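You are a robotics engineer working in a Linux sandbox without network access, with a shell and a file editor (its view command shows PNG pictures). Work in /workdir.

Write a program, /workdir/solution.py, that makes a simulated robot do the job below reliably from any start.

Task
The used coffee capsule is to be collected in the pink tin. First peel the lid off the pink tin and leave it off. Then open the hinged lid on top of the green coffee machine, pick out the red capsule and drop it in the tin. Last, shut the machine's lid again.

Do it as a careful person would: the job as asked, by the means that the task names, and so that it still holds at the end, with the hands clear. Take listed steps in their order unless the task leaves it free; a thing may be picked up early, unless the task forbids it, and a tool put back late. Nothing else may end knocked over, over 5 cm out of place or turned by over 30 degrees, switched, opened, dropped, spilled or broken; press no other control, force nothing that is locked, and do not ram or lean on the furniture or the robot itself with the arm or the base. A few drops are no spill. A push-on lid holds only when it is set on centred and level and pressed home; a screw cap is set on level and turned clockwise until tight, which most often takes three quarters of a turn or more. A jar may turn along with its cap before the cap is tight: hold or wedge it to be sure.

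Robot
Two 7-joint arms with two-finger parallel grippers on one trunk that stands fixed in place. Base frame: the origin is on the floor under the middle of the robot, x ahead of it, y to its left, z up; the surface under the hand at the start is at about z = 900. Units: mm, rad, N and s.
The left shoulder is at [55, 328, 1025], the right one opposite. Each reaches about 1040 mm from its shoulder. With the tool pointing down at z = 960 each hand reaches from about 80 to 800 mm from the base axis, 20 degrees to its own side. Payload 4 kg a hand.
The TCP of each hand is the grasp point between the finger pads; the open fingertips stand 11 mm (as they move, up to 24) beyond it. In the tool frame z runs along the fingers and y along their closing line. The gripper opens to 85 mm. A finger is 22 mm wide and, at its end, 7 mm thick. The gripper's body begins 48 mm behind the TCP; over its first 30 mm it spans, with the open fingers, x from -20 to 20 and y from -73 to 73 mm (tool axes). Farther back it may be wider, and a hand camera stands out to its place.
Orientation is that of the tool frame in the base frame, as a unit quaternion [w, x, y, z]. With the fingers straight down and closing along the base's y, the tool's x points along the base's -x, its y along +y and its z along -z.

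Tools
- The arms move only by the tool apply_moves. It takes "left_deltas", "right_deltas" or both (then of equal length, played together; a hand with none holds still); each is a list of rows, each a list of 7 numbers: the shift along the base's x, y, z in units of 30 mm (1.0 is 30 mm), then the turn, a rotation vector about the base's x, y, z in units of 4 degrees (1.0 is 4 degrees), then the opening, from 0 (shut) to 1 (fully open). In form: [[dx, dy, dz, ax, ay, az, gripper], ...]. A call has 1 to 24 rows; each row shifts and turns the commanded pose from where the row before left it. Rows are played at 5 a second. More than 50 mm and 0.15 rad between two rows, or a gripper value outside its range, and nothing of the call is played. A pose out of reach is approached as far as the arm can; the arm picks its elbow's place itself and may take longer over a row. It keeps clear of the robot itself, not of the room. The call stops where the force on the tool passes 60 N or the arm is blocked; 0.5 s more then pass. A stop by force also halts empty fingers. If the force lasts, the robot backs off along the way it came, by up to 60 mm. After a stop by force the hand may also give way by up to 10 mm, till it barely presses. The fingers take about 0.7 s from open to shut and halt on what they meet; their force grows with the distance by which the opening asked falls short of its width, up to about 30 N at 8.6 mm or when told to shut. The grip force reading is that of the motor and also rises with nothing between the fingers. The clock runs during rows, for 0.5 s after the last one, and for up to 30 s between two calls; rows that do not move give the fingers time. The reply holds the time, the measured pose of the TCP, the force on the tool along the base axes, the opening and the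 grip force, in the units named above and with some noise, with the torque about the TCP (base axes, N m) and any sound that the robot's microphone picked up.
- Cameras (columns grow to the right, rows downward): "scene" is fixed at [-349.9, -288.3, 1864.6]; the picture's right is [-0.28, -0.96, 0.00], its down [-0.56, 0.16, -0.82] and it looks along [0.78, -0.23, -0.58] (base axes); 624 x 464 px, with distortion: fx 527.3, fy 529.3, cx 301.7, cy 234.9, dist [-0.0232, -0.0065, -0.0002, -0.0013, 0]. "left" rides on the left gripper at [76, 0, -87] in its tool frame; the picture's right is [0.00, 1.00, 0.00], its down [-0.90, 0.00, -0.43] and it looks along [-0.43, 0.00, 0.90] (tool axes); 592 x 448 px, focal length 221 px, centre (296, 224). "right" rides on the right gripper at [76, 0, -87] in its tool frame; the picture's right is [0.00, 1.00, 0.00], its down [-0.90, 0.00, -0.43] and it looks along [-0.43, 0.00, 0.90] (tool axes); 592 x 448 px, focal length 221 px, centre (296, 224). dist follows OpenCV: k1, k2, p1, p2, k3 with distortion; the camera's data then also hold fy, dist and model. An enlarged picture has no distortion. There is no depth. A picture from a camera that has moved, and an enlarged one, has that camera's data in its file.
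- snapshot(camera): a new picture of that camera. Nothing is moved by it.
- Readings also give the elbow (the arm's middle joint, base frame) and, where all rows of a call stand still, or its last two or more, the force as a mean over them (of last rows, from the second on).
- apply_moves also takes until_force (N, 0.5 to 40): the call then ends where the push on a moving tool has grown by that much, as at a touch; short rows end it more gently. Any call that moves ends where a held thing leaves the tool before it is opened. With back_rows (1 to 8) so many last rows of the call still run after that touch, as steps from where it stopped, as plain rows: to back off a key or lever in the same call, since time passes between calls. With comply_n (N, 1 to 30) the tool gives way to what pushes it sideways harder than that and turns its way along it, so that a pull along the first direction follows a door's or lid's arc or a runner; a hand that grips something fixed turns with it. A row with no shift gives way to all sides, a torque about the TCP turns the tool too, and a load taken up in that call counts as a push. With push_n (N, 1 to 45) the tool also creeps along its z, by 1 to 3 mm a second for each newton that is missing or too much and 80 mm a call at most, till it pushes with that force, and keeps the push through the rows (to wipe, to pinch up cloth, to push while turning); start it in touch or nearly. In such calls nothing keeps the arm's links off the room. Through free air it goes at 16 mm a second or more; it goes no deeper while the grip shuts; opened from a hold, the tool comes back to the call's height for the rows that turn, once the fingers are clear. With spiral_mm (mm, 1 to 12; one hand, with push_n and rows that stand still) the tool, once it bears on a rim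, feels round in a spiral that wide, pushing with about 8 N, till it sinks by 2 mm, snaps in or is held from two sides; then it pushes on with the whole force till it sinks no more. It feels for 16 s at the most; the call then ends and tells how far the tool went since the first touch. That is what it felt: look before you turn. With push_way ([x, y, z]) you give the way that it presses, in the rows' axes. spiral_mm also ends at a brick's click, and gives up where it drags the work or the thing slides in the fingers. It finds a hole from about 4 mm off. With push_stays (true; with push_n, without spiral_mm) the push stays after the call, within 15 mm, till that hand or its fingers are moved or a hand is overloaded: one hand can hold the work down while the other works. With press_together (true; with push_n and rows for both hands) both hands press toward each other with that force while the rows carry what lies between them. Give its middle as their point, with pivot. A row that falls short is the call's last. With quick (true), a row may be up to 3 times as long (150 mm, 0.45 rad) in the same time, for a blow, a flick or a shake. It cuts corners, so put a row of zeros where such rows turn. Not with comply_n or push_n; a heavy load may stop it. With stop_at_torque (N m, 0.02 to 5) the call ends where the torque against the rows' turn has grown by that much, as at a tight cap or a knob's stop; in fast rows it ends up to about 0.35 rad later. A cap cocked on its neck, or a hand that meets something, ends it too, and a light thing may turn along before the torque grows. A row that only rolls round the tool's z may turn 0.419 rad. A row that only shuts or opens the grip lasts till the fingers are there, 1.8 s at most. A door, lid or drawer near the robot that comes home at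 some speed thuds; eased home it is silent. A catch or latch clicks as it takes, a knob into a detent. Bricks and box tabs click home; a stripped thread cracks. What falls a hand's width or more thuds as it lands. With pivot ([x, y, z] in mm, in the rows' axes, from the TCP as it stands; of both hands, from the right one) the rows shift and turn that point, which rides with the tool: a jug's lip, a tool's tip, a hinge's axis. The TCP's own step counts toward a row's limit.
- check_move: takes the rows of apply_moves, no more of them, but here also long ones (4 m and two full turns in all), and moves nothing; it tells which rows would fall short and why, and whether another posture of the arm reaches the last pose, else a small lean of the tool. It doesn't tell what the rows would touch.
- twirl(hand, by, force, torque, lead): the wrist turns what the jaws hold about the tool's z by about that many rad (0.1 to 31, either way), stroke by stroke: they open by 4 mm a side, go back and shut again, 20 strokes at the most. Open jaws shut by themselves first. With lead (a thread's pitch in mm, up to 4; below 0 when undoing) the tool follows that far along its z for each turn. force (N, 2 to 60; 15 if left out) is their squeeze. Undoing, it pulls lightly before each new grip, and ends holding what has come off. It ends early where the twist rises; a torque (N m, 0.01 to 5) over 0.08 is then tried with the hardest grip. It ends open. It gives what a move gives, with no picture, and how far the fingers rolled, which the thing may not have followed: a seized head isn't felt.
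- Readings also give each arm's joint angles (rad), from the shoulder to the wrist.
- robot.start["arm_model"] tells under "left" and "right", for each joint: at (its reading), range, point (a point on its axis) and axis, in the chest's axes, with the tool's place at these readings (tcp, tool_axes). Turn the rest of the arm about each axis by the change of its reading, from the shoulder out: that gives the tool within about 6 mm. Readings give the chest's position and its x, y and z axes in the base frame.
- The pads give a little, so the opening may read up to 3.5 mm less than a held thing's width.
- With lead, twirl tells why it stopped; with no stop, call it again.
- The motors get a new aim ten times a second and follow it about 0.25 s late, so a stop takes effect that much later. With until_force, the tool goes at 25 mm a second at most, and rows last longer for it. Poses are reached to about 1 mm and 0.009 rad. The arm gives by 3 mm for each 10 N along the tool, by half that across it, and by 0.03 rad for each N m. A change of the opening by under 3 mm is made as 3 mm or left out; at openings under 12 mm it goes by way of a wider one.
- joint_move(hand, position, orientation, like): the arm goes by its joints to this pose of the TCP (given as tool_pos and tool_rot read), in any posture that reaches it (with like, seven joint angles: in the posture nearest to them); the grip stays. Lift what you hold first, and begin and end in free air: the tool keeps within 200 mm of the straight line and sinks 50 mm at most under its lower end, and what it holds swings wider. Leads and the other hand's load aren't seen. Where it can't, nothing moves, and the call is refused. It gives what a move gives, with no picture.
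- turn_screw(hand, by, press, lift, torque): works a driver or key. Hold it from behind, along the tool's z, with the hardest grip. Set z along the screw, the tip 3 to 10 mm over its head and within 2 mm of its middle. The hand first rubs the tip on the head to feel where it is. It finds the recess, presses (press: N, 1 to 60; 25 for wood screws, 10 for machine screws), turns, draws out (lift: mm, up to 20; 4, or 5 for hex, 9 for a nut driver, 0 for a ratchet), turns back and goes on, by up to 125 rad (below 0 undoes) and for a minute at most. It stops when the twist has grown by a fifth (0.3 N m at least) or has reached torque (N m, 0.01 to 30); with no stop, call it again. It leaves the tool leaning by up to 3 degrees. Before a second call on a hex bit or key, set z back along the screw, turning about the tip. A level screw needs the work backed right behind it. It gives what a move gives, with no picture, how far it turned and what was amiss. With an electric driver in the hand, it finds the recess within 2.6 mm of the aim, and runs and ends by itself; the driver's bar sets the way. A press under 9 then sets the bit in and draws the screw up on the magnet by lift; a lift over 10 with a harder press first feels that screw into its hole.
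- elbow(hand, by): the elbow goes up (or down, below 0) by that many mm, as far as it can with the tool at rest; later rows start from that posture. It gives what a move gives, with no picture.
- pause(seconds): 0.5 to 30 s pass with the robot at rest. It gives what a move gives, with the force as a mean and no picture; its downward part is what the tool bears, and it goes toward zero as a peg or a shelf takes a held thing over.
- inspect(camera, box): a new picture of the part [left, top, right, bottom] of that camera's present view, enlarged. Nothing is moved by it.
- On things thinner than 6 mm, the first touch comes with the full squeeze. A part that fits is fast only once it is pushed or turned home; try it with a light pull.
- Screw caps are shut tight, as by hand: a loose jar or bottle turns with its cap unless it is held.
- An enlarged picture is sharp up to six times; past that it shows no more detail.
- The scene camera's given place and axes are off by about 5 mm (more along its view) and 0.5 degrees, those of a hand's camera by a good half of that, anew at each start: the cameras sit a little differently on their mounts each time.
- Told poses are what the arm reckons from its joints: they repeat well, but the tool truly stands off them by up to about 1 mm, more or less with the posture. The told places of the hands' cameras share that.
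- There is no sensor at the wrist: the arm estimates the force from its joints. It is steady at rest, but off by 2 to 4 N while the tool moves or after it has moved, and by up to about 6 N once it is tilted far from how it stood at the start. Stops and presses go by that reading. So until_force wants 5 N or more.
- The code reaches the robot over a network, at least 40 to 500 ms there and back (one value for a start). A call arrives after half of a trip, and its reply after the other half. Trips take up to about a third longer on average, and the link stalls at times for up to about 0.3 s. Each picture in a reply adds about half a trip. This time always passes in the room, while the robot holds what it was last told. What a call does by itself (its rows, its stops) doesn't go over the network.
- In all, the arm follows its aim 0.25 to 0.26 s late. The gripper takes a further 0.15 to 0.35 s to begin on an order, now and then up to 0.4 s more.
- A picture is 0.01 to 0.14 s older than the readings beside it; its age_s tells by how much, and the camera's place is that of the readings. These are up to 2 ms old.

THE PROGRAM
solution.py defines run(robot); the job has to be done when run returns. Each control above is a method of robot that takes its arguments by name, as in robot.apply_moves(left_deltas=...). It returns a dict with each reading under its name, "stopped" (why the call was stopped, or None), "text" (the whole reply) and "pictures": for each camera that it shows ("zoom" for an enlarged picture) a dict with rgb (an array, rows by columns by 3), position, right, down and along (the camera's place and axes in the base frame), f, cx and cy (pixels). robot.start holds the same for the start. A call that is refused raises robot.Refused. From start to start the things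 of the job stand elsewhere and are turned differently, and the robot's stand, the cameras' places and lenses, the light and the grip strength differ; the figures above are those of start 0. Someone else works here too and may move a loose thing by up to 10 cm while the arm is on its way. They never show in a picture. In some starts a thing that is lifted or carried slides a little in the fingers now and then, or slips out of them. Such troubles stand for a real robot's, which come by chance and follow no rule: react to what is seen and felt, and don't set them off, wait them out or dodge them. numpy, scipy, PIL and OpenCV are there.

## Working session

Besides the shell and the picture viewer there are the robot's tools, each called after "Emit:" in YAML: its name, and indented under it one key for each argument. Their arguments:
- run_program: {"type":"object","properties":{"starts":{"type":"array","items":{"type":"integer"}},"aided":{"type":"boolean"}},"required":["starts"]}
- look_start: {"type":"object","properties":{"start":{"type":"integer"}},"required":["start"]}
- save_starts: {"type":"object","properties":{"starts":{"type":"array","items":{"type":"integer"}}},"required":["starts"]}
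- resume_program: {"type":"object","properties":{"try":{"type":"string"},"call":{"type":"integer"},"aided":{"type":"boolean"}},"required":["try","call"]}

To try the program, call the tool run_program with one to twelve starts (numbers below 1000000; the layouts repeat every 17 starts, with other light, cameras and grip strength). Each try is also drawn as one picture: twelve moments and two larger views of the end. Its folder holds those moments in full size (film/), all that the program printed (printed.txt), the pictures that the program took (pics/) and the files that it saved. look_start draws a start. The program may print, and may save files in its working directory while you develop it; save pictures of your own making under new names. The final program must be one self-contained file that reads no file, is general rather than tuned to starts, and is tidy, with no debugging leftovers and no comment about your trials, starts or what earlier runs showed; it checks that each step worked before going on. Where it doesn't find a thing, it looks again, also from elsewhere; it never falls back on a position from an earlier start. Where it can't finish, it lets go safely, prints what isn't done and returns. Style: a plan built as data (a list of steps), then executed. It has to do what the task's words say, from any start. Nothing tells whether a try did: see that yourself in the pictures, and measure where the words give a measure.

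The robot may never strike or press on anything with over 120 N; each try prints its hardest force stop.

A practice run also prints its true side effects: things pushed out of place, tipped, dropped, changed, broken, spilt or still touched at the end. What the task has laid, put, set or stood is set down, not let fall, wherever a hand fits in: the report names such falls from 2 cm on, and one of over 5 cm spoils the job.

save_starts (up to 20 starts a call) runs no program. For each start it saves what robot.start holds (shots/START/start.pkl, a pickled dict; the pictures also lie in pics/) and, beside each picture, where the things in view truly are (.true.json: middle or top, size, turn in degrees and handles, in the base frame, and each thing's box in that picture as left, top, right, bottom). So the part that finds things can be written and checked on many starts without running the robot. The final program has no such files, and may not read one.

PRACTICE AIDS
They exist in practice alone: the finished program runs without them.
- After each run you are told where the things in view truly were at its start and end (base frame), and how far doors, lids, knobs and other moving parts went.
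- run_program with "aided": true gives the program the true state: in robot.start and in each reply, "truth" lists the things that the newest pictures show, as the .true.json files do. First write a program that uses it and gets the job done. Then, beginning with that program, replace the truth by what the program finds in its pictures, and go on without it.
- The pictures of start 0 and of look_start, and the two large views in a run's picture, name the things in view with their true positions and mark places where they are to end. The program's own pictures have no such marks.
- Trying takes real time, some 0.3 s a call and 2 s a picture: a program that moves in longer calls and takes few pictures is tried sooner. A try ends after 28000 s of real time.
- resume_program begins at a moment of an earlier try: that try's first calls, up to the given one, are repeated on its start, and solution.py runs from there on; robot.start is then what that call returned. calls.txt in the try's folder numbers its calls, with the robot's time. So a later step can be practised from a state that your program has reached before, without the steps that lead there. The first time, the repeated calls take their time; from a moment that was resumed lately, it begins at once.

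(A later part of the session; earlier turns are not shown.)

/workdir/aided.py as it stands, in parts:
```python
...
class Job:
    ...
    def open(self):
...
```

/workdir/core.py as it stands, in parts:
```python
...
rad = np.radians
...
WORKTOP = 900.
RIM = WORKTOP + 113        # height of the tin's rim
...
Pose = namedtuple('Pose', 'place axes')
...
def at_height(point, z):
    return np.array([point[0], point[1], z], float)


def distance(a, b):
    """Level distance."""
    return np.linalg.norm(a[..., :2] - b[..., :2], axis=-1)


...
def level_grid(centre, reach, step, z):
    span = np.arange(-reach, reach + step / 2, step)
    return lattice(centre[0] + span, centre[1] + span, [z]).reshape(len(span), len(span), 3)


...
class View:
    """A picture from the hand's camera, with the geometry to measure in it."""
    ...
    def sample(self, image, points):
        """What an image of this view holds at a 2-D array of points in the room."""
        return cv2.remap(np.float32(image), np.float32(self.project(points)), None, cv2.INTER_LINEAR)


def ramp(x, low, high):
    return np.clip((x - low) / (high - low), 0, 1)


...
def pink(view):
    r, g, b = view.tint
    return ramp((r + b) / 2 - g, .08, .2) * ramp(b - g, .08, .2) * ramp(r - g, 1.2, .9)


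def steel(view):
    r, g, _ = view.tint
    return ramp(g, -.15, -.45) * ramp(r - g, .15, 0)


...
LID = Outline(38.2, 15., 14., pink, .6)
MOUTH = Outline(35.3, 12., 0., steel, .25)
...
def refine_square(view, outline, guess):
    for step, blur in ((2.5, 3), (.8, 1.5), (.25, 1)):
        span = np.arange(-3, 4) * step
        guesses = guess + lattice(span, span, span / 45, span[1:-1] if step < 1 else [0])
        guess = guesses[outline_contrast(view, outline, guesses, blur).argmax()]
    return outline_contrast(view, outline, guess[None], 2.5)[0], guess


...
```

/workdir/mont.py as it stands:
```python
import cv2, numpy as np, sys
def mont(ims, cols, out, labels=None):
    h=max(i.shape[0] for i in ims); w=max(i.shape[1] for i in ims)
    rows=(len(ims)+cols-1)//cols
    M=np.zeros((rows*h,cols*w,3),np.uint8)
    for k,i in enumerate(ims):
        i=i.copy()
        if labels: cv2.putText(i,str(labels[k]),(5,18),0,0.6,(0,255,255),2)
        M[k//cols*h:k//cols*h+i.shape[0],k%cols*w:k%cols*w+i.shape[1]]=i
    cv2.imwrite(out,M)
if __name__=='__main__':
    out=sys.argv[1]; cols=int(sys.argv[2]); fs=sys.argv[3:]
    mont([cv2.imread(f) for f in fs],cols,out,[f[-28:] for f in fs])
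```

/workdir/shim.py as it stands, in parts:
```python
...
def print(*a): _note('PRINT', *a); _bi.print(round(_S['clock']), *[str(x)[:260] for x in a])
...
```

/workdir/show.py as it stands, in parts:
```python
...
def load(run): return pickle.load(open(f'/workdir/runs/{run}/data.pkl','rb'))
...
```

View /workdir/m.png

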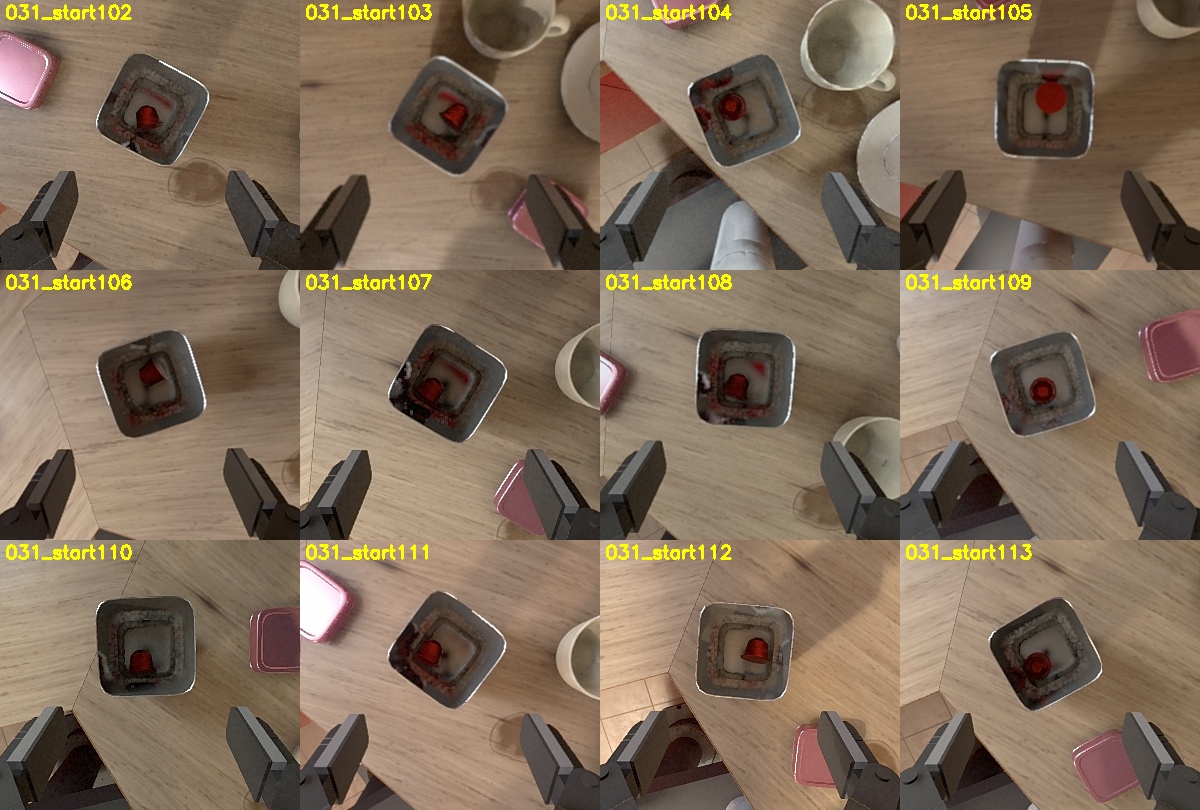

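Emit:
run_program:
  starts: [114,115,116,117,118,4005,52311,230417,661203,900123,77777,31415]

```text
start 114: the program ran to its end; ended at 185 s after 87 calls; force stops 0; side effects: none; picture: runs/032_start114/film.png
truly, at the start (base frame, mm): tea tin middle [412.0, -462.0, 956.0], turned -92.0 degrees; capsule lid middle [777.0, -532.0, 1113.0], turned to -0.0 degrees (shut 0.0, open 95.0); lid middle [412.0, -462.0, 1007.0], turned -92.0 degrees; waste knob middle [518.0, 229.0, 908.0], turned to -0.0 degrees (shut 0.0, open 70.0); teacup middle [253.0, -573.0, 931.0], turned -154.0 degrees; espresso cup middle [329.0, -697.0, 928.0], turned -144.0 degrees; saucer middle [106.0, -603.0, 910.0], turned -164.0 degrees
truly, at the end (base frame, mm): tea tin middle [411.0, -462.0, 956.0], turned -92.0 degrees; capsule lid middle [777.0, -532.0, 1113.0], turned to -0.0 degrees (shut 0.0, open 95.0); cup stand middle [739.0, -492.0, 920.0], turned -137.0 degrees; kitchen roll middle [917.0, -437.0, 1040.0], turned -90.0 degrees; waste knob middle [518.0, 229.0, 908.0], turned to -0.0 degrees (shut 0.0, open 70.0); large cup button middle [854.0, -633.0, 1130.0], slid to -0.0 (shut 0.0, open 2.0); small cup button middle [872.0, -616.0, 1130.0], slid to -0.0 (shut 0.0, open 2.0); coffee machine middle [835.0, -595.0, 1014.0], turned -137.0 degrees; small white pot middle [761.0, -562.0, 1445.0], turned -90.0 degrees; charger cord middle [964.0, -504.0, 1079.0]; slatted wooden block middle [953.0, -283.0, 1031.0], turned -91.0 degrees; sweetener box middle [816.0, -559.0, 1451.0], turned -165.0 degrees; honey jar middle [713.0, -615.0, 1471.0], turned -145.0 degrees; kitchen roll holder middle [917.0, -437.0, 1064.0], turned -104.0 degrees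; small cream jug middle [868.0, -540.0, 1455.0], turned -118.0 degrees; ristretto coffee capsule middle [816.0, -559.0, 1482.0], turned -90.0 degrees
truly, parts that move: capsule lid turns from 0 (shut) to 95 (open) degrees: -0 at the start, -0 to 94.9 on the way, -0 at the end; waste knob turns from 0 (shut) to 70 (open) degrees: -0 at the start, -0 to -0 on the way, -0 at the end; large cup button slides from 0 (shut) to 2 (open) mm: -0 at the start, -0 to -0 on the way, -0 at the end; small cup button slides from 0 (shut) to 2 (open) mm: -0 at the start, -0 to -0 on the way, -0 at the end; frother button slides from 0 (shut) to 2 (open) mm: -0 at the start, -0 to -0 on the way, -0 at the end
Done: the capsule is in the open tin and the machine's lid is shut.

start 115: the program ran to its end; ended at 169 s after 89 calls; force stops 0; side effects: none; picture: runs/032_start115/film.png
truly, at the start (base frame, mm): tea tin middle [123.0, -521.0, 956.0], turned -104.0 degrees; capsule lid middle [777.0, -532.0, 1113.0], turned to -0.0 degrees (shut 0.0, open 95.0); lid middle [123.0, -521.0, 1007.0], turned -104.0 degrees; teacup middle [204.0, -707.0, 931.0], turned -154.0 degrees; saucer middle [57.0, -737.0, 910.0], turned -164.0 degrees; waste knob middle [518.0, 229.0, 908.0], turned to -0.0 degrees (shut 0.0, open 70.0); espresso cup middle [281.0, -831.0, 928.0], turned -144.0 degrees; espresso cup middle [189.0, -877.0, 928.0], turned 166.0 degrees; mild roast coffee capsule middle [87.0, -883.0, 913.0], turned -90.0 degrees; ramekin middle [260.0, -767.0, 1456.0], turned -165.0 degrees; dark roast coffee capsule middle [28.0, -899.0, 913.0], turned -90.0 degrees; mild roast coffee capsule middle [104.0, -942.0, 913.0], turned -90.0 degrees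; decaf coffee capsule middle [-32.0, -916.0, 913.0], turned -90.0 degrees; dark roast coffee capsule middle [44.0, -959.0, 913.0], turned -90.0 degrees; strawberry jam jar middle [368.0, -748.0, 1484.0], turned -165.0 degrees; decaf coffee capsule middle [-16.0, -976.0, 913.0], turned -90.0 degrees
truly, at the end (base frame, mm): tea tin middle [121.0, -522.0, 956.0], turned -120.0 degrees; capsule lid middle [777.0, -532.0, 1113.0], turned to -0.0 degrees (shut 0.0, open 95.0); cup stand middle [739.0, -492.0, 920.0], turned -137.0 degrees; kitchen roll middle [917.0, -437.0, 1040.0], turned -90.0 degrees; waste knob middle [518.0, 229.0, 908.0], turned to -0.0 degrees (shut 0.0, open 70.0); large cup button middle [854.0, -633.0, 1130.0], slid to -0.0 (shut 0.0, open 2.0); small cup button middle [872.0, -616.0, 1130.0], slid to -0.0 (shut 0.0, open 2.0); coffee machine middle [835.0, -595.0, 1014.0], turned -137.0 degrees; small white pot middle [761.0, -562.0, 1445.0], turned -90.0 degrees; charger cord middle [964.0, -504.0, 1079.0]; slatted wooden block middle [953.0, -283.0, 1031.0], turned -91.0 degrees; sweetener box middle [816.0, -559.0, 1451.0], turned -165.0 degrees; honey jar middle [713.0, -615.0, 1471.0], turned -145.0 degrees; small cream jug middle [868.0, -540.0, 1455.0], turned -118.0 degrees; kitchen roll holder middle [917.0, -437.0, 1064.0], turned -104.0 degrees; ristretto coffee capsule middle [816.0, -559.0, 1482.0], turned -90.0 degrees
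truly, parts that move: capsule lid turns from 0 (shut) to 95 (open) degrees: -0 at the start, -0 to 94.6 on the way, -0 at the end; waste knob turns from 0 (shut) to 70 (open) degrees: -0 at the start, -0 to -0 on the way, -0 at the end; large cup button slides from 0 (shut) to 2 (open) mm: -0 at the start, -0 to -0 on the way, -0 at the end; small cup button slides from 0 (shut) to 2 (open) mm: -0 at the start, -0 to -0 on the way, -0 at the end; frother button slides from 0 (shut) to 2 (open) mm: -0 at the start, -0 to -0 on the way, -0 at the end
Done: the capsule is in the open tin and the machine's lid is shut.

start 116: the program ran to its end; ended at 207 s after 90 calls; force stops 0; side effects: none; picture: runs/032_start116/film.png
truly, at the start (base frame, mm): tea tin middle [413.0, -470.0, 956.0], turned 43.0 degrees; capsule lid middle [777.0, -532.0, 1113.0], turned to -0.0 degrees (shut 0.0, open 95.0); lid middle [413.0, -470.0, 1007.0], turned 43.0 degrees; waste knob middle [518.0, 229.0, 908.0], turned to -0.0 degrees (shut 0.0, open 70.0); teacup middle [362.0, -707.0, 931.0], turned -154.0 degrees
truly, at the end (base frame, mm): tea tin middle [412.0, -472.0, 956.0], turned 28.0 degrees; capsule lid middle [777.0, -532.0, 1113.0], turned to -0.0 degrees (shut 0.0, open 95.0); cup stand middle [739.0, -492.0, 920.0], turned -137.0 degrees; kitchen roll middle [917.0, -437.0, 1040.0], turned -90.0 degrees; waste knob middle [518.0, 229.0, 908.0], turned to -0.0 degrees (shut 0.0, open 70.0); large cup button middle [854.0, -633.0, 1130.0], slid to -0.0 (shut 0.0, open 2.0); small cup button middle [872.0, -616.0, 1130.0], slid to -0.0 (shut 0.0, open 2.0); coffee machine middle [835.0, -595.0, 1014.0], turned -137.0 degrees;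 small white pot middle [761.0, -562.0, 1445.0], turned -90.0 degrees; charger cord middle [964.0, -504.0, 1079.0]; slatted wooden block middle [953.0, -283.0, 1031.0], turned -91.0 degrees; sweetener box middle [816.0, -559.0, 1451.0], turned -165.0 degrees; honey jar middle [713.0, -615.0, 1471.0], turned -145.0 degrees; small cream jug middle [868.0, -540.0, 1455.0], turned -118.0 degrees; kitchen roll holder middle [917.0, -437.0, 1064.0], turned -104.0 degrees; ristretto coffee capsule middle [816.0, -559.0, 1482.0], turned -90.0 degrees
truly, parts that move: capsule lid turns from 0 (shut) to 95 (open) degrees: -0 at the start, -0 to 94.8 on the way, -0 at the end; waste knob turns from 0 (shut) to 70 (open) degrees: -0 at the start, -0 to -0 on the way, -0 at the end; frother button slides from 0 (shut) to 2 (open) mm: -0 at the start, -0 to -0 on the way, -0 at the end; large cup button slides from 0 (shut) to 2 (open) mm: -0 at the start, -0 to -0 on the way, -0 at the end; small cup button slides from 0 (shut) to 2 (open) mm: -0 at the start, -0 to -0 on the way, -0 at the end
Done: the capsule is in the open tin and the machine's lid is shut.

start 117: the program ran to its end; ended at 199 s after 87 calls; force stops 0; side effects: none; picture: runs/032_start117/film.png
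truly, at the start (base frame, mm): tea tin middle [418.0, -453.0, 956.0], turned -143.0 degrees; capsule lid middle [777.0, -532.0, 1113.0], turned to -0.0 degrees (shut 0.0, open 95.0); lid middle [418.0, -453.0, 1007.0], turned -143.0 degrees; waste knob middle [518.0, 229.0, 908.0], turned to -0.0 degrees (shut 0.0, open 70.0)
truly, at the end (base frame, mm): tea tin middle [417.0, -454.0, 956.0], turned -144.0 degrees; capsule lid middle [777.0, -532.0, 1113.0], turned to -0.0 degrees (shut 0.0, open 95.0); cup stand middle [739.0, -492.0, 920.0], turned -137.0 degrees; kitchen roll middle [917.0, -437.0, 1040.0], turned -90.0 degrees; waste knob middle [518.0, 229.0, 908.0], turned to -0.0 degrees (shut 0.0, open 70.0); large cup button middle [854.0, -633.0, 1130.0], slid to -0.0 (shut 0.0, open 2.0); small cup button middle [872.0, -616.0, 1130.0], slid to -0.0 (shut 0.0, open 2.0); coffee machine middle [835.0, -595.0, 1014.0], turned -137.0 degrees; small white pot middle [761.0, -562.0, 1445.0], turned -90.0 degrees; charger cord middle [964.0, -504.0, 1079.0]; slatted wooden block middle [953.0, -283.0, 1031.0], turned -91.0 degrees; sweetener box middle [816.0, -559.0, 1451.0], turned -165.0 degrees; honey jar middle [713.0, -615.0, 1471.0], turned -145.0 degrees; kitchen roll holder middle [917.0, -437.0, 1064.0], turned -104.0 degrees; small cream jug middle [868.0, -540.0, 1455.0], turned -118.0 degrees; ristretto coffee capsule middle [816.0, -559.0, 1482.0], turned -90.0 degrees
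truly, parts that move: capsule lid turns from 0 (shut) to 95 (open) degrees: -0 at the start, -0 to 94.8 on the way, -0 at the end; waste knob turns from 0 (shut) to 70 (open) degrees: -0 at the start, -0 to -0 on the way, -0 at the end; frother button slides from 0 (shut) to 2 (open) mm: -0 at the start, -0 to -0 on the way, -0 at the end; large cup button slides from 0 (shut) to 2 (open) mm: -0 at the start, -0 to -0 on the way, -0 at the end; small cup button slides from 0 (shut) to 2 (open) mm: -0 at the start, -0 to -0 on the way, -0 at the end
Done: the capsule is in the open tin and the machine's lid is shut.

start 118: the program ran to its end; ended at 206 s after 88 calls; force stops 0; side effects: none; picture: runs/032_start118/film.png
truly, at the start (base frame, mm): tea tin middle [350.0, -464.0, 956.0], turned 118.0 degrees; capsule lid middle [777.0, -532.0, 1113.0], turned to -0.0 degrees (shut 0.0, open 95.0); lid middle [350.0, -464.0, 1007.0], turned 118.0 degrees; waste knob middle [518.0, 229.0, 908.0], turned to -0.0 degrees (shut 0.0, open 70.0)
truly, at the end (base frame, mm): tea tin middle [358.0, -468.0, 956.0], turned 119.0 degrees; capsule lid middle [777.0, -532.0, 1113.0], turned to -0.0 degrees (shut 0.0, open 95.0); cup stand middle [739.0, -492.0, 920.0], turned -137.0 degrees; kitchen roll middle [917.0, -437.0, 1040.0], turned -90.0 degrees; waste knob middle [518.0, 229.0, 908.0], turned to -0.0 degrees (shut 0.0, open 70.0); large cup button middle [854.0, -633.0, 1130.0], slid to -0.0 (shut 0.0, open 2.0); small cup button middle [872.0, -616.0, 1130.0], slid to -0.0 (shut 0.0, open 2.0); coffee machine middle [835.0, -595.0, 1014.0], turned -137.0 degrees; small white pot middle [761.0, -562.0, 1445.0], turned -90.0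 degrees; charger cord middle [964.0, -504.0, 1079.0]; slatted wooden block middle [953.0, -283.0, 1031.0], turned -91.0 degrees; sweetener box middle [816.0, -559.0, 1451.0], turned -165.0 degrees; kitchen roll holder middle [917.0, -437.0, 1064.0], turned -104.0 degrees; small cream jug middle [868.0, -540.0, 1455.0], turned -118.0 degrees; ristretto coffee capsule middle [816.0, -559.0, 1482.0], turned -90.0 degrees; frother lid middle [739.0, -770.0, 1080.0], turned -152.0 degrees
truly, parts that move: capsule lid turns from 0 (shut) to 95 (open) degrees: -0 at the start, -0 to 95 on the way, -0 at the end; waste knob turns from 0 (shut) to 70 (open) degrees: -0 at the start, -0 to -0 on the way, -0 at the end; frother button slides from 0 (shut) to 2 (open) mm: -0 at the start, -0 to -0 on the way, -0 at the end; small cup button slides from 0 (shut) to 2 (open) mm: -0 at the start, -0 to -0 on the way, -0 at the end; large cup button slides from 0 (shut) to 2 (open) mm: -0 at the start, -0 to -0 on the way, -0 at the end
Done: the capsule is in the open tin and the machine's lid is shut.

start 4005: the program ran to its end; ended at 123 s after 68 calls; force stops 0; side effects: none; picture: runs/032_start4005/film.png
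truly, at the start (base frame, mm): tea tin middle [396.0, -420.0, 956.0], turned 54.0 degrees; capsule lid middle [777.0, -532.0, 1113.0], turned to -0.0 degrees (shut 0.0, open 95.0); lid middle [396.0, -420.0, 1007.0], turned 54.0 degrees; waste knob middle [518.0, 229.0, 908.0], turned to -0.0 degrees (shut 0.0, open 70.0); teacup middle [253.0, -677.0, 931.0], turned -154.0 degrees
truly, at the end (base frame, mm): tea tin middle [396.0, -420.0, 956.0], turned 54.0 degrees; capsule lid middle [777.0, -532.0, 1113.0], turned to -0.0 degrees (shut 0.0, open 95.0); lid middle [396.0, -420.0, 1007.0], turned 54.0 degrees; waste knob middle [518.0, 229.0, 908.0], turned to -0.0 degrees (shut 0.0, open 70.0); teacup middle [253.0, -677.0, 931.0], turned -154.0 degrees
truly, parts that move: capsule lid turns from 0 (shut) to 95 (open) degrees: -0 at the start, -0 to -0 on the way, -0 at the end; waste knob turns from 0 (shut) to 70 (open) degrees: -0 at the start, -0 to -0 on the way, -0 at the end; frother button slides from 0 (shut) to 2 (open) mm: -0 at the start, -0 to -0 on the way, -0 at the end
Could not take the tin to where both hands reach it: the fingers land on top of the tin
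Could not take the tin to where both hands reach it: the tin is not under the hand as expected
Could not take the tin to where both hands reach it: the tin is not under the hand as expected
Could not take the tin to where both hands reach it: the tin is not under the hand as expected
Could not take the tin to where both hands reach it: the tin is not under the hand as expected
Not done: the lid is still on the tin; the capsule is not in the tin

start 52311: the program ran to its end; ended at 185 s after 85 calls; force stops 0; side effects: none; picture: runs/032_start52311/film.png
truly, at the start (base frame, mm): tea tin middle [254.0, -440.0, 956.0], turned -97.0 degrees; capsule lid middle [777.0, -532.0, 1113.0], turned to -0.0 degrees (shut 0.0, open 95.0); lid middle [254.0, -440.0, 1007.0], turned -97.0 degrees; waste knob middle [518.0, 229.0, 908.0], turned to -0.0 degrees (shut 0.0, open 70.0); teacup middle [253.0, -566.0, 931.0], turned -154.0 degrees; espresso cup middle [329.0, -690.0, 928.0], turned -144.0 degrees; saucer middle [106.0, -597.0, 910.0], turned -164.0 degrees
truly, at the end (base frame, mm): tea tin middle [252.0, -441.0, 956.0], turned -97.0 degrees; capsule lid middle [777.0, -532.0, 1113.0], turned to -0.0 degrees (shut 0.0, open 95.0); cup stand middle [739.0, -492.0, 920.0], turned -137.0 degrees; kitchen roll middle [917.0, -437.0, 1040.0], turned -90.0 degrees; waste knob middle [518.0, 229.0, 908.0], turned to -0.0 degrees (shut 0.0, open 70.0); large cup button middle [854.0, -633.0, 1130.0], slid to -0.0 (shut 0.0, open 2.0); small cup button middle [872.0, -616.0, 1130.0], slid to -0.0 (shut 0.0, open 2.0); coffee machine middle [835.0, -595.0, 1014.0], turned -137.0 degrees; small white pot middle [761.0, -562.0, 1445.0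], turned -90.0 degrees; lid middle [422.0, -447.0, 909.0], turned -97.0 degrees; charger cord middle [964.0, -504.0, 1079.0]; slatted wooden block middle [953.0, -283.0, 1031.0], turned -91.0 degrees; sweetener box middle [816.0, -559.0, 1451.0], turned -165.0 degrees; honey jar middle [713.0, -615.0, 1471.0], turned -145.0 degrees; small cream jug middle [868.0, -540.0, 1455.0], turned -118.0 degrees; kitchen roll holder middle [917.0, -437.0, 1064.0], turned -104.0 degrees
truly, parts that move: capsule lid turns from 0 (shut) to 95 (open) degrees: -0 at the start, -0 to 95 on the way, -0 at the end; waste knob turns from 0 (shut) to 70 (open) degrees: -0 at the start, -0 to -0 on the way, -0 at the end; frother button slides from 0 (shut) to 2 (open) mm: -0 at the start, -0 to -0 on the way, -0 at the end; small cup button slides from 0 (shut) to 2 (open) mm: -0 at the start, -0 to -0 on the way, -0 at the end; large cup button slides from 0 (shut) to 2 (open) mm: -0 at the start, -0 to -0 on the way, -0 at the end
Done: the capsule is in the open tin and the machine's lid is shut.

start 230417: the program ran to its end; ended at 175 s after 88 calls; force stops 0; side effects: none; picture: runs/032_start230417/film.png
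truly, at the start (base frame, mm): tea tin middle [350.0, -464.0, 956.0], turned 118.0 degrees; capsule lid middle [777.0, -532.0, 1113.0], turned to -0.0 degrees (shut 0.0, open 95.0); lid middle [350.0, -464.0, 1007.0], turned 118.0 degrees; waste knob middle [518.0, 229.0, 908.0], turned to -0.0 degrees (shut 0.0, open 70.0)
truly, at the end (base frame, mm): tea tin middle [359.0, -467.0, 956.0], turned 119.0 degrees; capsule lid middle [777.0, -532.0, 1113.0], turned to -0.0 degrees (shut 0.0, open 95.0); cup stand middle [739.0, -492.0, 920.0], turned -137.0 degrees; kitchen roll middle [917.0, -437.0, 1040.0], turned -90.0 degrees; waste knob middle [518.0, 229.0, 908.0], turned to -0.0 degrees (shut 0.0, open 70.0); large cup button middle [854.0, -633.0, 1130.0], slid to -0.0 (shut 0.0, open 2.0); small cup button middle [872.0, -616.0, 1130.0], slid to -0.0 (shut 0.0, open 2.0); coffee machine middle [835.0, -595.0, 1014.0], turned -137.0 degrees; small white pot middle [761.0, -562.0, 1445.0], turned -90.0 degrees; charger cord middle [964.0, -504.0, 1079.0]; slatted wooden block middle [953.0, -283.0, 1031.0], turned -91.0 degrees; sweetener box middle [816.0, -559.0, 1451.0], turned -165.0 degrees; honey jar middle [713.0, -615.0, 1471.0], turned -145.0 degrees; kitchen roll holder middle [917.0, -437.0, 1064.0], turned -104.0 degrees; small cream jug middle [868.0, -540.0, 1455.0], turned -118.0 degrees; ristretto coffee capsule middle [816.0, -559.0, 1482.0], turned -90.0 degrees
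truly, parts that move: capsule lid turns from 0 (shut) to 95 (open) degrees: -0 at the start, -0 to 94.8 on the way, -0 at the end; waste knob turns from 0 (shut) to 70 (open) degrees: -0 at the start, -0 to -0 on the way, -0 at the end; frother button slides from 0 (shut) to 2 (open) mm: -0 at the start, -0 to -0 on the way, -0 at the end; small cup button slides from 0 (shut) to 2 (open) mm: -0 at the start, -0 to -0 on the way, -0 at the end; large cup button slides from 0 (shut) to 2 (open) mm: -0 at the start, -0 to -0 on the way, -0 at the end
Done: the capsule is in the open tin and the machine's lid is shut.

start 661203: the program ran to its end; ended at 195 s after 90 calls; force stops 0; side effects: none; picture: runs/032_start661203/film.png
truly, at the start (base frame, mm): tea tin middle [438.0, -554.0, 956.0], turned 44.0 degrees; capsule lid middle [777.0, -532.0, 1113.0], turned to -0.0 degrees (shut 0.0, open 95.0); lid middle [438.0, -554.0, 1007.0], turned 44.0 degrees; waste knob middle [518.0, 229.0, 908.0], turned to -0.0 degrees (shut 0.0, open 70.0); teacup middle [362.0, -707.0, 931.0], turned -154.0 degrees
truly, at the end (base frame, mm): tea tin middle [441.0, -556.0, 956.0], turned 28.0 degrees; capsule lid middle [777.0, -532.0, 1113.0], turned to -0.0 degrees (shut 0.0, open 95.0); cup stand middle [739.0, -492.0, 920.0], turned -137.0 degrees; kitchen roll middle [917.0, -437.0, 1040.0], turned -90.0 degrees; waste knob middle [518.0, 229.0, 908.0], turned to -0.0 degrees (shut 0.0, open 70.0); small cup button middle [872.0, -616.0, 1130.0], slid to -0.0 (shut 0.0, open 2.0); large cup button middle [854.0, -633.0, 1130.0], slid to -0.0 (shut 0.0, open 2.0); coffee machine middle [835.0, -595.0, 1014.0], turned -137.0 degrees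; small white pot middle [761.0, -562.0, 1445.0], turned -90.0 degrees; charger cord middle [964.0, -504.0, 1079.0]; slatted wooden block middle [953.0, -283.0, 1031.0], turned -91.0 degrees; sweetener box middle [816.0, -559.0, 1451.0], turned -165.0 degrees; honey jar middle [713.0, -615.0, 1471.0], turned -145.0 degrees; kitchen roll holder middle [917.0, -437.0, 1064.0], turned -104.0 degrees; small cream jug middle [868.0, -540.0, 1455.0], turned -118.0 degrees; ristretto coffee capsule middle [816.0, -559.0, 1482.0], turned -90.0 degrees
truly, parts that move: capsule lid turns from 0 (shut) to 95 (open) degrees: -0 at the start, -0 to 95 on the way, -0 at the end; waste knob turns from 0 (shut) to 70 (open) degrees: -0 at the start, -0 to -0 on the way, -0 at the end; frother button slides from 0 (shut) to 2 (open) mm: -0 at the start, -0 to -0 on the way, -0 at the end; large cup button slides from 0 (shut) to 2 (open) mm: -0 at the start, -0 to -0 on the way, -0 at the end; small cup button slides from 0 (shut) to 2 (open) mm: -0 at the start, -0 to -0 on the way, -0 at the end
Done: the capsule is in the open tin and the machine's lid is shut.

start 900123: the program ran to its end; ended at 171 s after 87 calls; force stops 0; side effects: none; picture: runs/032_start900123/film.png
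truly, at the start (base frame, mm): tea tin middle [409.0, -442.0, 956.0], turned 179.0 degrees; capsule lid middle [777.0, -532.0, 1113.0], turned to -0.0 degrees (shut 0.0, open 95.0); lid middle [409.0, -442.0, 1007.0], turned 179.0 degrees; waste knob middle [518.0, 229.0, 908.0], turned to -0.0 degrees (shut 0.0, open 70.0); teacup middle [253.0, -650.0, 931.0], turned -154.0 degrees
truly, at the end (base frame, mm): tea tin middle [408.0, -442.0, 956.0], turned 179.0 degrees; capsule lid middle [777.0, -532.0, 1113.0], turned to -0.0 degrees (shut 0.0, open 95.0); cup stand middle [739.0, -492.0, 920.0], turned -137.0 degrees; kitchen roll middle [917.0, -437.0, 1040.0], turned -90.0 degrees; waste knob middle [518.0, 229.0, 908.0], turned to -0.0 degrees (shut 0.0, open 70.0); large cup button middle [854.0, -633.0, 1130.0], slid to -0.0 (shut 0.0, open 2.0); small cup button middle [872.0, -616.0, 1130.0], slid to -0.0 (shut 0.0, open 2.0); coffee machine middle [835.0, -595.0, 1014.0], turned -137.0 degrees; small white pot middle [761.0, -562.0, 1445.0], turned -90.0 degrees; charger cord middle [964.0, -504.0, 1079.0]; slatted wooden block middle [953.0, -283.0, 1031.0], turned -91.0 degrees; sweetener box middle [816.0, -559.0, 1451.0], turned -165.0 degrees; honey jar middle [713.0, -615.0, 1471.0], turned -145.0 degrees; kitchen roll holder middle [917.0, -437.0, 1064.0], turned -104.0 degrees; small cream jug middle [868.0, -540.0, 1455.0], turned -118.0 degrees; ristretto coffee capsule middle [816.0, -559.0, 1482.0], turned -90.0 degrees
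truly, parts that move: capsule lid turns from 0 (shut) to 95 (open) degrees: -0 at the start, -0 to 94.9 on the way, -0 at the end; waste knob turns from 0 (shut) to 70 (open) degrees: -0 at the start, -0 to -0 on the way, -0 at the end; frother button slides from 0 (shut) to 2 (open) mm: -0 at the start, -0 to -0 on the way, -0 at the end; small cup button slides from 0 (shut) to 2 (open) mm: -0 at the start, -0 to -0 on the way, -0 at the end; large cup button slides from 0 (shut) to 2 (open) mm: -0 at the start, -0 to -0 on the way, -0 at the end
Done: the capsule is in the open tin and the machine's lid is shut.

start 77777: the program ran to its end; ended at 189 s after 85 calls; force stops 0; side effects: none; picture: runs/032_start77777/film.png
truly, at the start (base frame, mm): tea tin middle [254.0, -440.0, 956.0], turned -97.0 degrees; capsule lid middle [777.0, -532.0, 1113.0], turned to -0.0 degrees (shut 0.0, open 95.0); lid middle [254.0, -440.0, 1007.0], turned -97.0 degrees; waste knob middle [518.0, 229.0, 908.0], turned to -0.0 degrees (shut 0.0, open 70.0); teacup middle [253.0, -566.0, 931.0], turned -154.0 degrees; espresso cup middle [329.0, -690.0, 928.0], turned -144.0 degrees; saucer middle [106.0, -597.0, 910.0], turned -164.0 degrees
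truly, at the end (base frame, mm): tea tin middle [254.0, -441.0, 956.0], turned -97.0 degrees; capsule lid middle [777.0, -532.0, 1113.0], turned to -0.0 degrees (shut 0.0, open 95.0); cup stand middle [739.0, -492.0, 920.0], turned -137.0 degrees; kitchen roll middle [917.0, -437.0, 1040.0], turned -90.0 degrees; large cup button middle [854.0, -633.0, 1130.0], slid to -0.0 (shut 0.0, open 2.0); small cup button middle [872.0, -616.0, 1130.0], slid to -0.0 (shut 0.0, open 2.0); waste knob middle [518.0, 229.0, 908.0], turned to -0.0 degrees (shut 0.0, open 70.0); coffee machine middle [835.0, -595.0, 1014.0], turned -137.0 degrees; small white pot middle [761.0, -562.0, 1445.0], turned -90.0 degrees; lid middle [421.0, -446.0, 909.0], turned -97.0 degrees; charger cord middle [964.0, -504.0, 1079.0]; slatted wooden block middle [953.0, -283.0, 1031.0], turned -91.0 degrees; sweetener box middle [816.0, -559.0, 1451.0], turned -165.0 degrees; kitchen roll holder middle [917.0, -437.0, 1064.0], turned -104.0 degrees; small cream jug middle [868.0, -540.0, 1455.0], turned -118.0 degrees; frother lid middle [739.0, -770.0, 1080.0], turned -152.0 degrees
truly, parts that move: capsule lid turns from 0 (shut) to 95 (open) degrees: -0 at the start, -0 to 95 on the way, -0 at the end; waste knob turns from 0 (shut) to 70 (open) degrees: -0 at the start, -0 to -0 on the way, -0 at the end; frother button slides from 0 (shut) to 2 (open) mm: -0 at the start, -0 to -0 on the way, -0 at the end; small cup button slides from 0 (shut) to 2 (open) mm: -0 at the start, -0 to -0 on the way, -0 at the end; large cup button slides from 0 (shut) to 2 (open) mm: -0 at the start, -0 to -0 on the way, -0 at the end
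Done: the capsule is in the open tin and the machine's lid is shut.

start 31415: the program ran to its end; ended at 184 s after 90 calls; force stops 0; side effects: none; picture: runs/032_start31415/film.png
truly, at the start (base frame, mm): tea tin middle [350.0, -464.0, 956.0], turned 118.0 degrees; capsule lid middle [777.0, -532.0, 1113.0], turned to -0.0 degrees (shut 0.0, open 95.0); lid middle [350.0, -464.0, 1007.0], turned 118.0 degrees; waste knob middle [518.0, 229.0, 908.0], turned to -0.0 degrees (shut 0.0, open 70.0)
truly, at the end (base frame, mm): tea tin middle [357.0, -466.0, 956.0], turned 118.0 degrees; capsule lid middle [777.0, -532.0, 1113.0], turned to -0.0 degrees (shut 0.0, open 95.0);  coffee capsule middle [372.0, -460.0, 917.0], turned 28.0 degrees; cup stand middle [739.0, -492.0, 920.0], turned -137.0 degrees; kitchen roll middle [917.0, -437.0, 1040.0], turned -90.0 degrees; waste knob middle [518.0, 229.0, 908.0], turned to -0.0 degrees (shut 0.0, open 70.0); large cup button middle [854.0, -633.0, 1130.0], slid to -0.0 (shut 0.0, open 2.0); small cup button middle [872.0, -616.0, 1130.0], slid to -0.0 (shut 0.0, open 2.0); small white pot middle [761.0, -562.0, 1445.0], turned -90.0 degrees; coffee machine middle [835.0, -595.0, 1014.0], turned -137.0 degrees; charger cord middle [964.0, -504.0, 1079.0]; slatted wooden block middle [953.0, -283.0, 1031.0], turned -91.0 degrees; sweetener box middle [816.0, -559.0, 1451.0], turned -165.0 degrees; honey jar middle [713.0, -615.0, 1471.0], turned -145.0 degrees; small cream jug middle [868.0, -540.0, 1455.0], turned -118.0 degrees; ristretto coffee capsule middle [816.0, -559.0, 1482.0], turned -90.0 degrees
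truly, parts that move: capsule lid turns from 0 (shut) to 95 (open) degrees: -0 at the start, -0 to 94.4 on the way, -0 at the end; waste knob turns from 0 (shut) to 70 (open) degrees: -0 at the start, -0 to -0 on the way, -0 at the end; frother button slides from 0 (shut) to 2 (open) mm: -0 at the start, -0 to -0 on the way, -0 at the end; large cup button slides from 0 (shut) to 2 (open) mm: -0 at the start, -0 to -0 on the way, -0 at the end; small cup button slides from 0 (shut) to 2 (open) mm: -0 at the start, -0 to -0 on the way, -0 at the end
Done: the capsule is in the open tin and the machine's lid is shut.
```

```bash
cd /workdir && cat core.py shim.py > solution.py && python - <<'E'
import glob,cv2
from mont import mont
p=sorted(glob.glob('/workdir/runs/032_start4005/pics/*_right.png'))
print(len(p))
q=p[2:3]+p[-10:-5]
mont([cv2.imread(f) for f in q],3,'m.png',[f[-14:] for f in q])
E
```

```text
19
```

View /workdir/m.png

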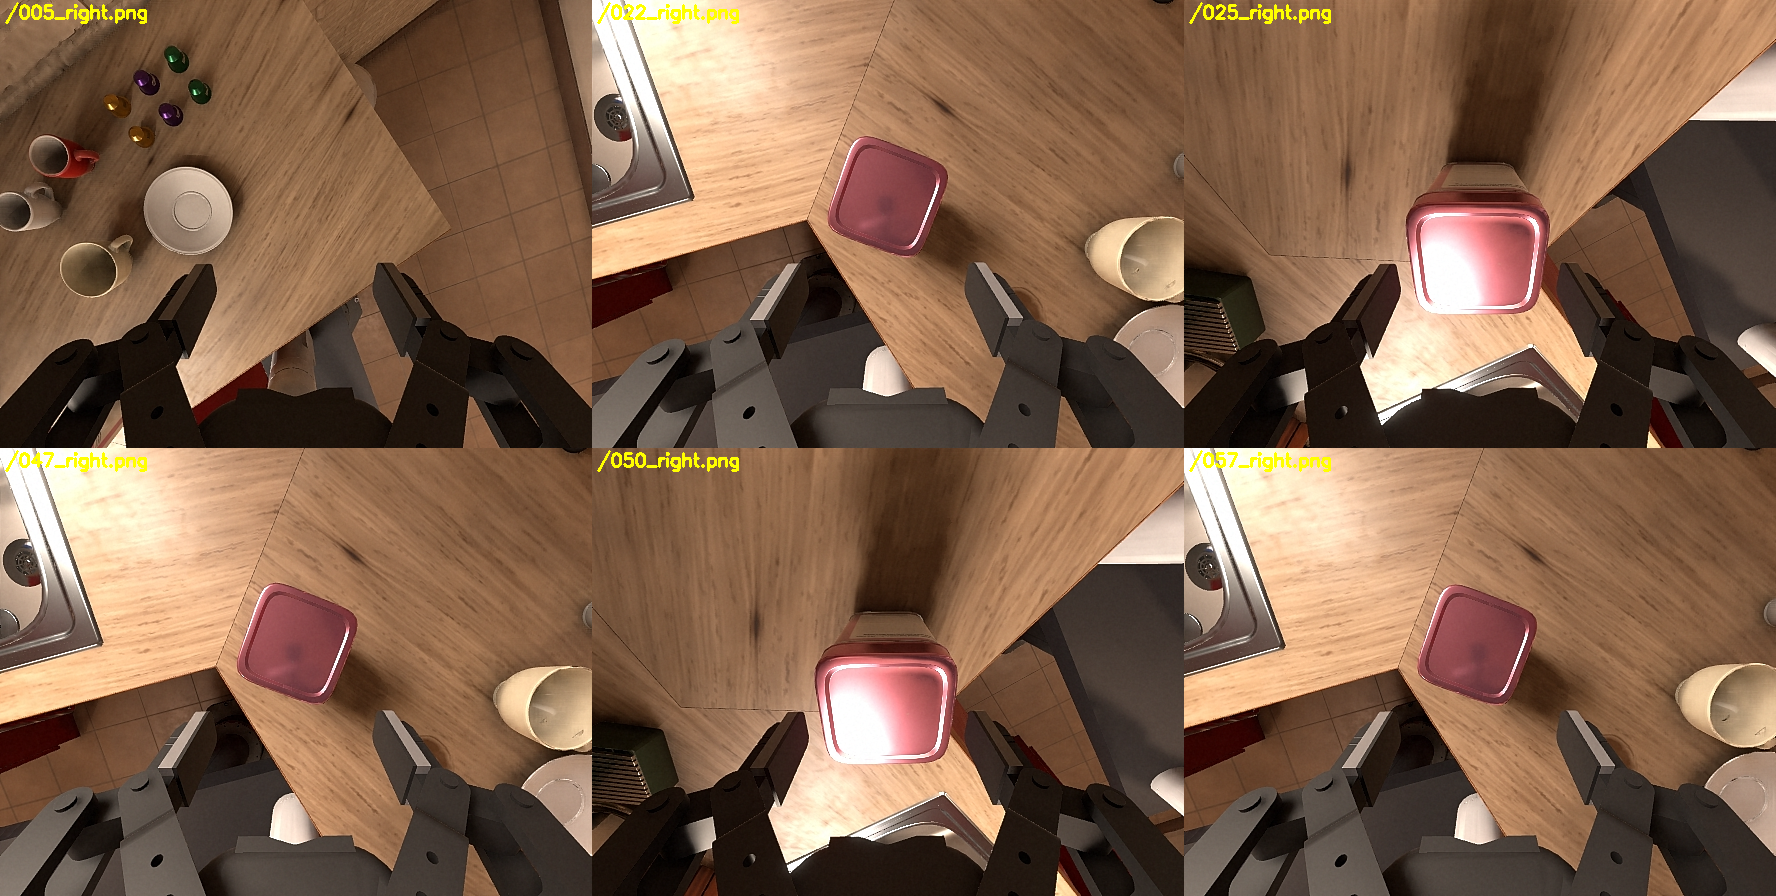

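Emit:
run_program:
  starts: [4005]
  aided: true

```text
start 4005: the program ran to its end; ended at 108 s after 56 calls; force stops 0; side effects: none; picture: runs/033_start4005/film.png
truly, at the start (base frame, mm): tea tin middle [396.0, -420.0, 956.0], turned 54.0 degrees; capsule lid middle [777.0, -532.0, 1113.0], turned to -0.0 degrees (shut 0.0, open 95.0); lid middle [396.0, -420.0, 1007.0], turned 54.0 degrees; waste knob middle [518.0, 229.0, 908.0], turned to -0.0 degrees (shut 0.0, open 70.0); teacup middle [253.0, -677.0, 931.0], turned -154.0 degrees
truly, at the end (base frame, mm): tea tin middle [396.0, -420.0, 956.0], turned 54.0 degrees; capsule lid middle [777.0, -532.0, 1113.0], turned to -0.0 degrees (shut 0.0, open 95.0); lid middle [396.0, -420.0, 1007.0], turned 54.0 degrees; waste knob middle [518.0, 229.0, 908.0], turned to -0.0 degrees (shut 0.0, open 70.0); teacup middle [253.0, -677.0, 931.0], turned -154.0 degrees
truly, parts that move: capsule lid turns from 0 (shut) to 95 (open) degrees: -0 at the start, -0 to -0 on the way, -0 at the end; waste knob turns from 0 (shut) to 70 (open) degrees: -0 at the start, -0 to -0 on the way, -0 at the end; frother button slides from 0 (shut) to 2 (open) mm: -0 at the start, -0 to -0 on the way, -0 at the end
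35 Could not take the tin to where both hands reach it: the tin is not under the hand as expected
52 Could not take the tin to where both hands reach it: the tin is not under the hand as expected
68 Could not take the tin to where both hands reach it: the tin is not under the hand as expected
84 Could not take the tin to where both hands reach it: the tin is not under the hand as expected
100 Could not take the tin to where both hands reach it: the tin is not under the hand as expected
108 Not done: the lid is still on the tin; the capsule is not in the tin
```

```bash
cd /workdir && cp core.py core_031.py && cat > t20.py <<'E'
import glob,pickle,numpy as np,cv2,sys
from multiprocessing import Pool
from core import *
def one(f):
    out=[]
    try: D=pickle.load(open(f,'rb'))
    except Exception: return out
    for i,d in enumerate(D):
        if d.get('fn') not in('hover_over_tin','sight_tin') or 'tea tin' not in d['truth']: continue
        t=d['truth']['tea tin']; l=d['truth'].get('lid')
        if t.get('tilt',0)>3 or l is None: continue
        c=at_height(t['centre'],WORKTOP); on=l['centre'][2]>990 and distance(np.array(l['centre']),c)<5
        if distance(c,np.array(d['pose'][0]))>100: continue
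        out.append(dict(f=f,i=i,fn=d['fn'],on=on,c=c,yaw=rad(t['yaw']),pic=d['pic'],pose=d['pose'],width=d['width'],offset=d['offset']))
    return out
if __name__=='__main__':
    fs=sorted(glob.glob('runs/01[6-9]_start*/data.pkl')+glob.glob('runs/0[23]*_start*/data.pkl'))
    with Pool(8) as p: S=sum(p.map(one,fs),[])
    print(len(fs),len(S)); pickle.dump(S,open('tins.pkl','wb'))
E
python t20.py; nproc; cat > t21.py <<'E'
import pickle,numpy as np,cv2
from multiprocessing import Pool
from core import *
S=pickle.load(open('tins.pkl','rb'))
def one(k):
    s=S[k]; v=View(s['pic'],Pose(*s['pose']),s['width'],s['offset'])
    g=level_grid(s['c'],28,4,RIM)
    glare=ramp(v.rgb[...,0],235,250)*ramp(v.rgb[...,1],170,210)
    r=[v.sample(t*v.seen,g).mean() for t in (pink(v),steel(v),glare,np.maximum(glare,pink(v)))]
    r+=[refine_square(v,o,np.array([*s['c'][:2],s['yaw'],0]))[0] for o in (LID,MOUTH)]
    return r
with Pool(8) as p: R=np.array(p.map(one,range(len(S))))
np.set_printoptions(precision=2,suppress=True,linewidth=200)
print('cols pink steel glare pink|glare cLID cMOUTH')
for on in (True,False):
  for fn in ('hover_over_tin','sight_tin'):
    m=np.array([s['on']==on and s['fn']==fn for s in S]); print(on,fn,m.sum()); print(np.percentile(R[m],[0,3,50,97,100],axis=0))
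    idx=np.where(m)[0]
    for col in ((0,4) if on else (1,5)):
        w=idx[np.argsort(R[idx,col])[:9]]; print('  low',col,[(S[k]['f'][5:-9],S[k]['i'],round(float(R[k,col]),2)) for k in w])
E
python t21.py
```

```text
79 486
2
cols pink steel glare pink|glare cLID cMOUTH
True hover_over_tin 74
[[0.45 0.   0.   0.82 0.74 0.52]
 [0.47 0.   0.   0.93 0.76 0.63]
 [0.99 0.   0.   0.99 0.83 0.81]
 [1.   0.   0.53 1.   0.88 0.86]
 [1.   0.   0.55 1.   0.9  0.87]]
  low 0 [('033_start4005', 11, 0.45), ('033_start4005', 17, 0.46), ('033_start4005', 15, 0.46), ('033_start4005', 13, 0.5), ('033_start4005', 9, 0.52), ('026_start44', 12, 0.56), ('028_start78', 9, 0.66), ('027_start61', 9, 0.69), ('026_start44', 9, 0.79)]
  low 4 [('027_start58', 9, 0.74), ('027_start61', 9, 0.75), ('033_start4005', 15, 0.76), ('026_start44', 9, 0.76), ('033_start4005', 17, 0.77), ('020_start21', 9, 0.78), ('027_start65', 9, 0.78), ('028_start78', 9, 0.78), ('026_start44', 12, 0.79)]
True sight_tin 143
[[0.94 0.   0.   0.94 0.8  0.66]
 [0.95 0.   0.   0.95 0.83 0.71]
 [0.99 0.   0.   0.99 0.88 0.87]
 [1.   0.   0.01 1.   0.92 0.92]
 [1.   0.   0.02 1.   0.92 0.92]]
  low 0 [('021_start23', 7, 0.94), ('021_start23', 8, 0.95), ('024_start23', 7, 0.95), ('024_start23', 8, 0.95), ('030_start69', 7, 0.95), ('030_start69', 8, 0.96), ('028_start73', 8, 0.96), ('029_start83', 10, 0.96), ('029_start83', 7, 0.96)]
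  low 4 [('028_start76', 7, 0.8), ('027_start61', 8, 0.82), ('027_start61', 7, 0.82), ('021_start25', 7, 0.82), ('028_start76', 8, 0.83), ('030_start81', 7, 0.83), ('029_start81', 7, 0.83), ('021_start25', 8, 0.83), ('029_start87', 7, 0.83)]
False hover_over_tin 67
[[0.01 0.33 0.   0.01 0.74 0.85]
 [0.01 0.36 0.   0.01 0.76 0.85]
 [0.13 0.57 0.   0.13 0.82 0.9 ]
 [0.23 0.79 0.   0.23 0.87 0.97]
 [0.33 0.86 0.   0.33 0.88 0.98]]
  low 1 [('027_start53', 10, 0.33), ('027_start59', 10, 0.33), ('021_start27', 10, 0.36), ('025_start41', 10, 0.38), ('017_start17', 10, 0.39), ('028_start74', 10, 0.39), ('029_start84', 10, 0.39), ('024_start29', 10, 0.39), ('020_start18', 10, 0.42)]
  low 5 [('028_start74', 10, 0.85), ('029_start81', 10, 0.85), ('030_start55', 10, 0.85), ('021_start22', 10, 0.85), ('024_start33', 10, 0.86), ('030_start68', 10, 0.86), ('020_start20', 10, 0.86), ('024_start23', 10, 0.86), ('021_start23', 10, 0.86)]
False sight_tin 202
[[0.   0.38 0.   0.   0.63 0.69]
 [0.   0.5  0.   0.   0.83 0.85]
 [0.01 0.71 0.   0.01 0.92 0.92]
 [0.19 0.89 0.   0.19 0.96 0.97]
 [0.25 0.97 0.   0.25 0.97 0.98]]
  low 1 [('027_start56', 17, 0.38), ('027_start56', 11, 0.39), ('027_start57', 16, 0.45), ('028_start73', 51, 0.45), ('028_start73', 11, 0.47), ('027_start72', 16, 0.5), ('027_start60', 16, 0.5), ('029_start86', 18, 0.51), ('029_start85', 21, 0.51)]
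  low 5 [('026_start43', 17, 0.69), ('025_start36', 28, 0.83), ('024_start23', 15, 0.85), ('025_start40', 28, 0.85), ('017_start28', 15, 0.85), ('026_start42', 18, 0.85), ('025_start47', 20, 0.85), ('024_start29', 15, 0.86), ('021_start20', 15, 0.86)]
```

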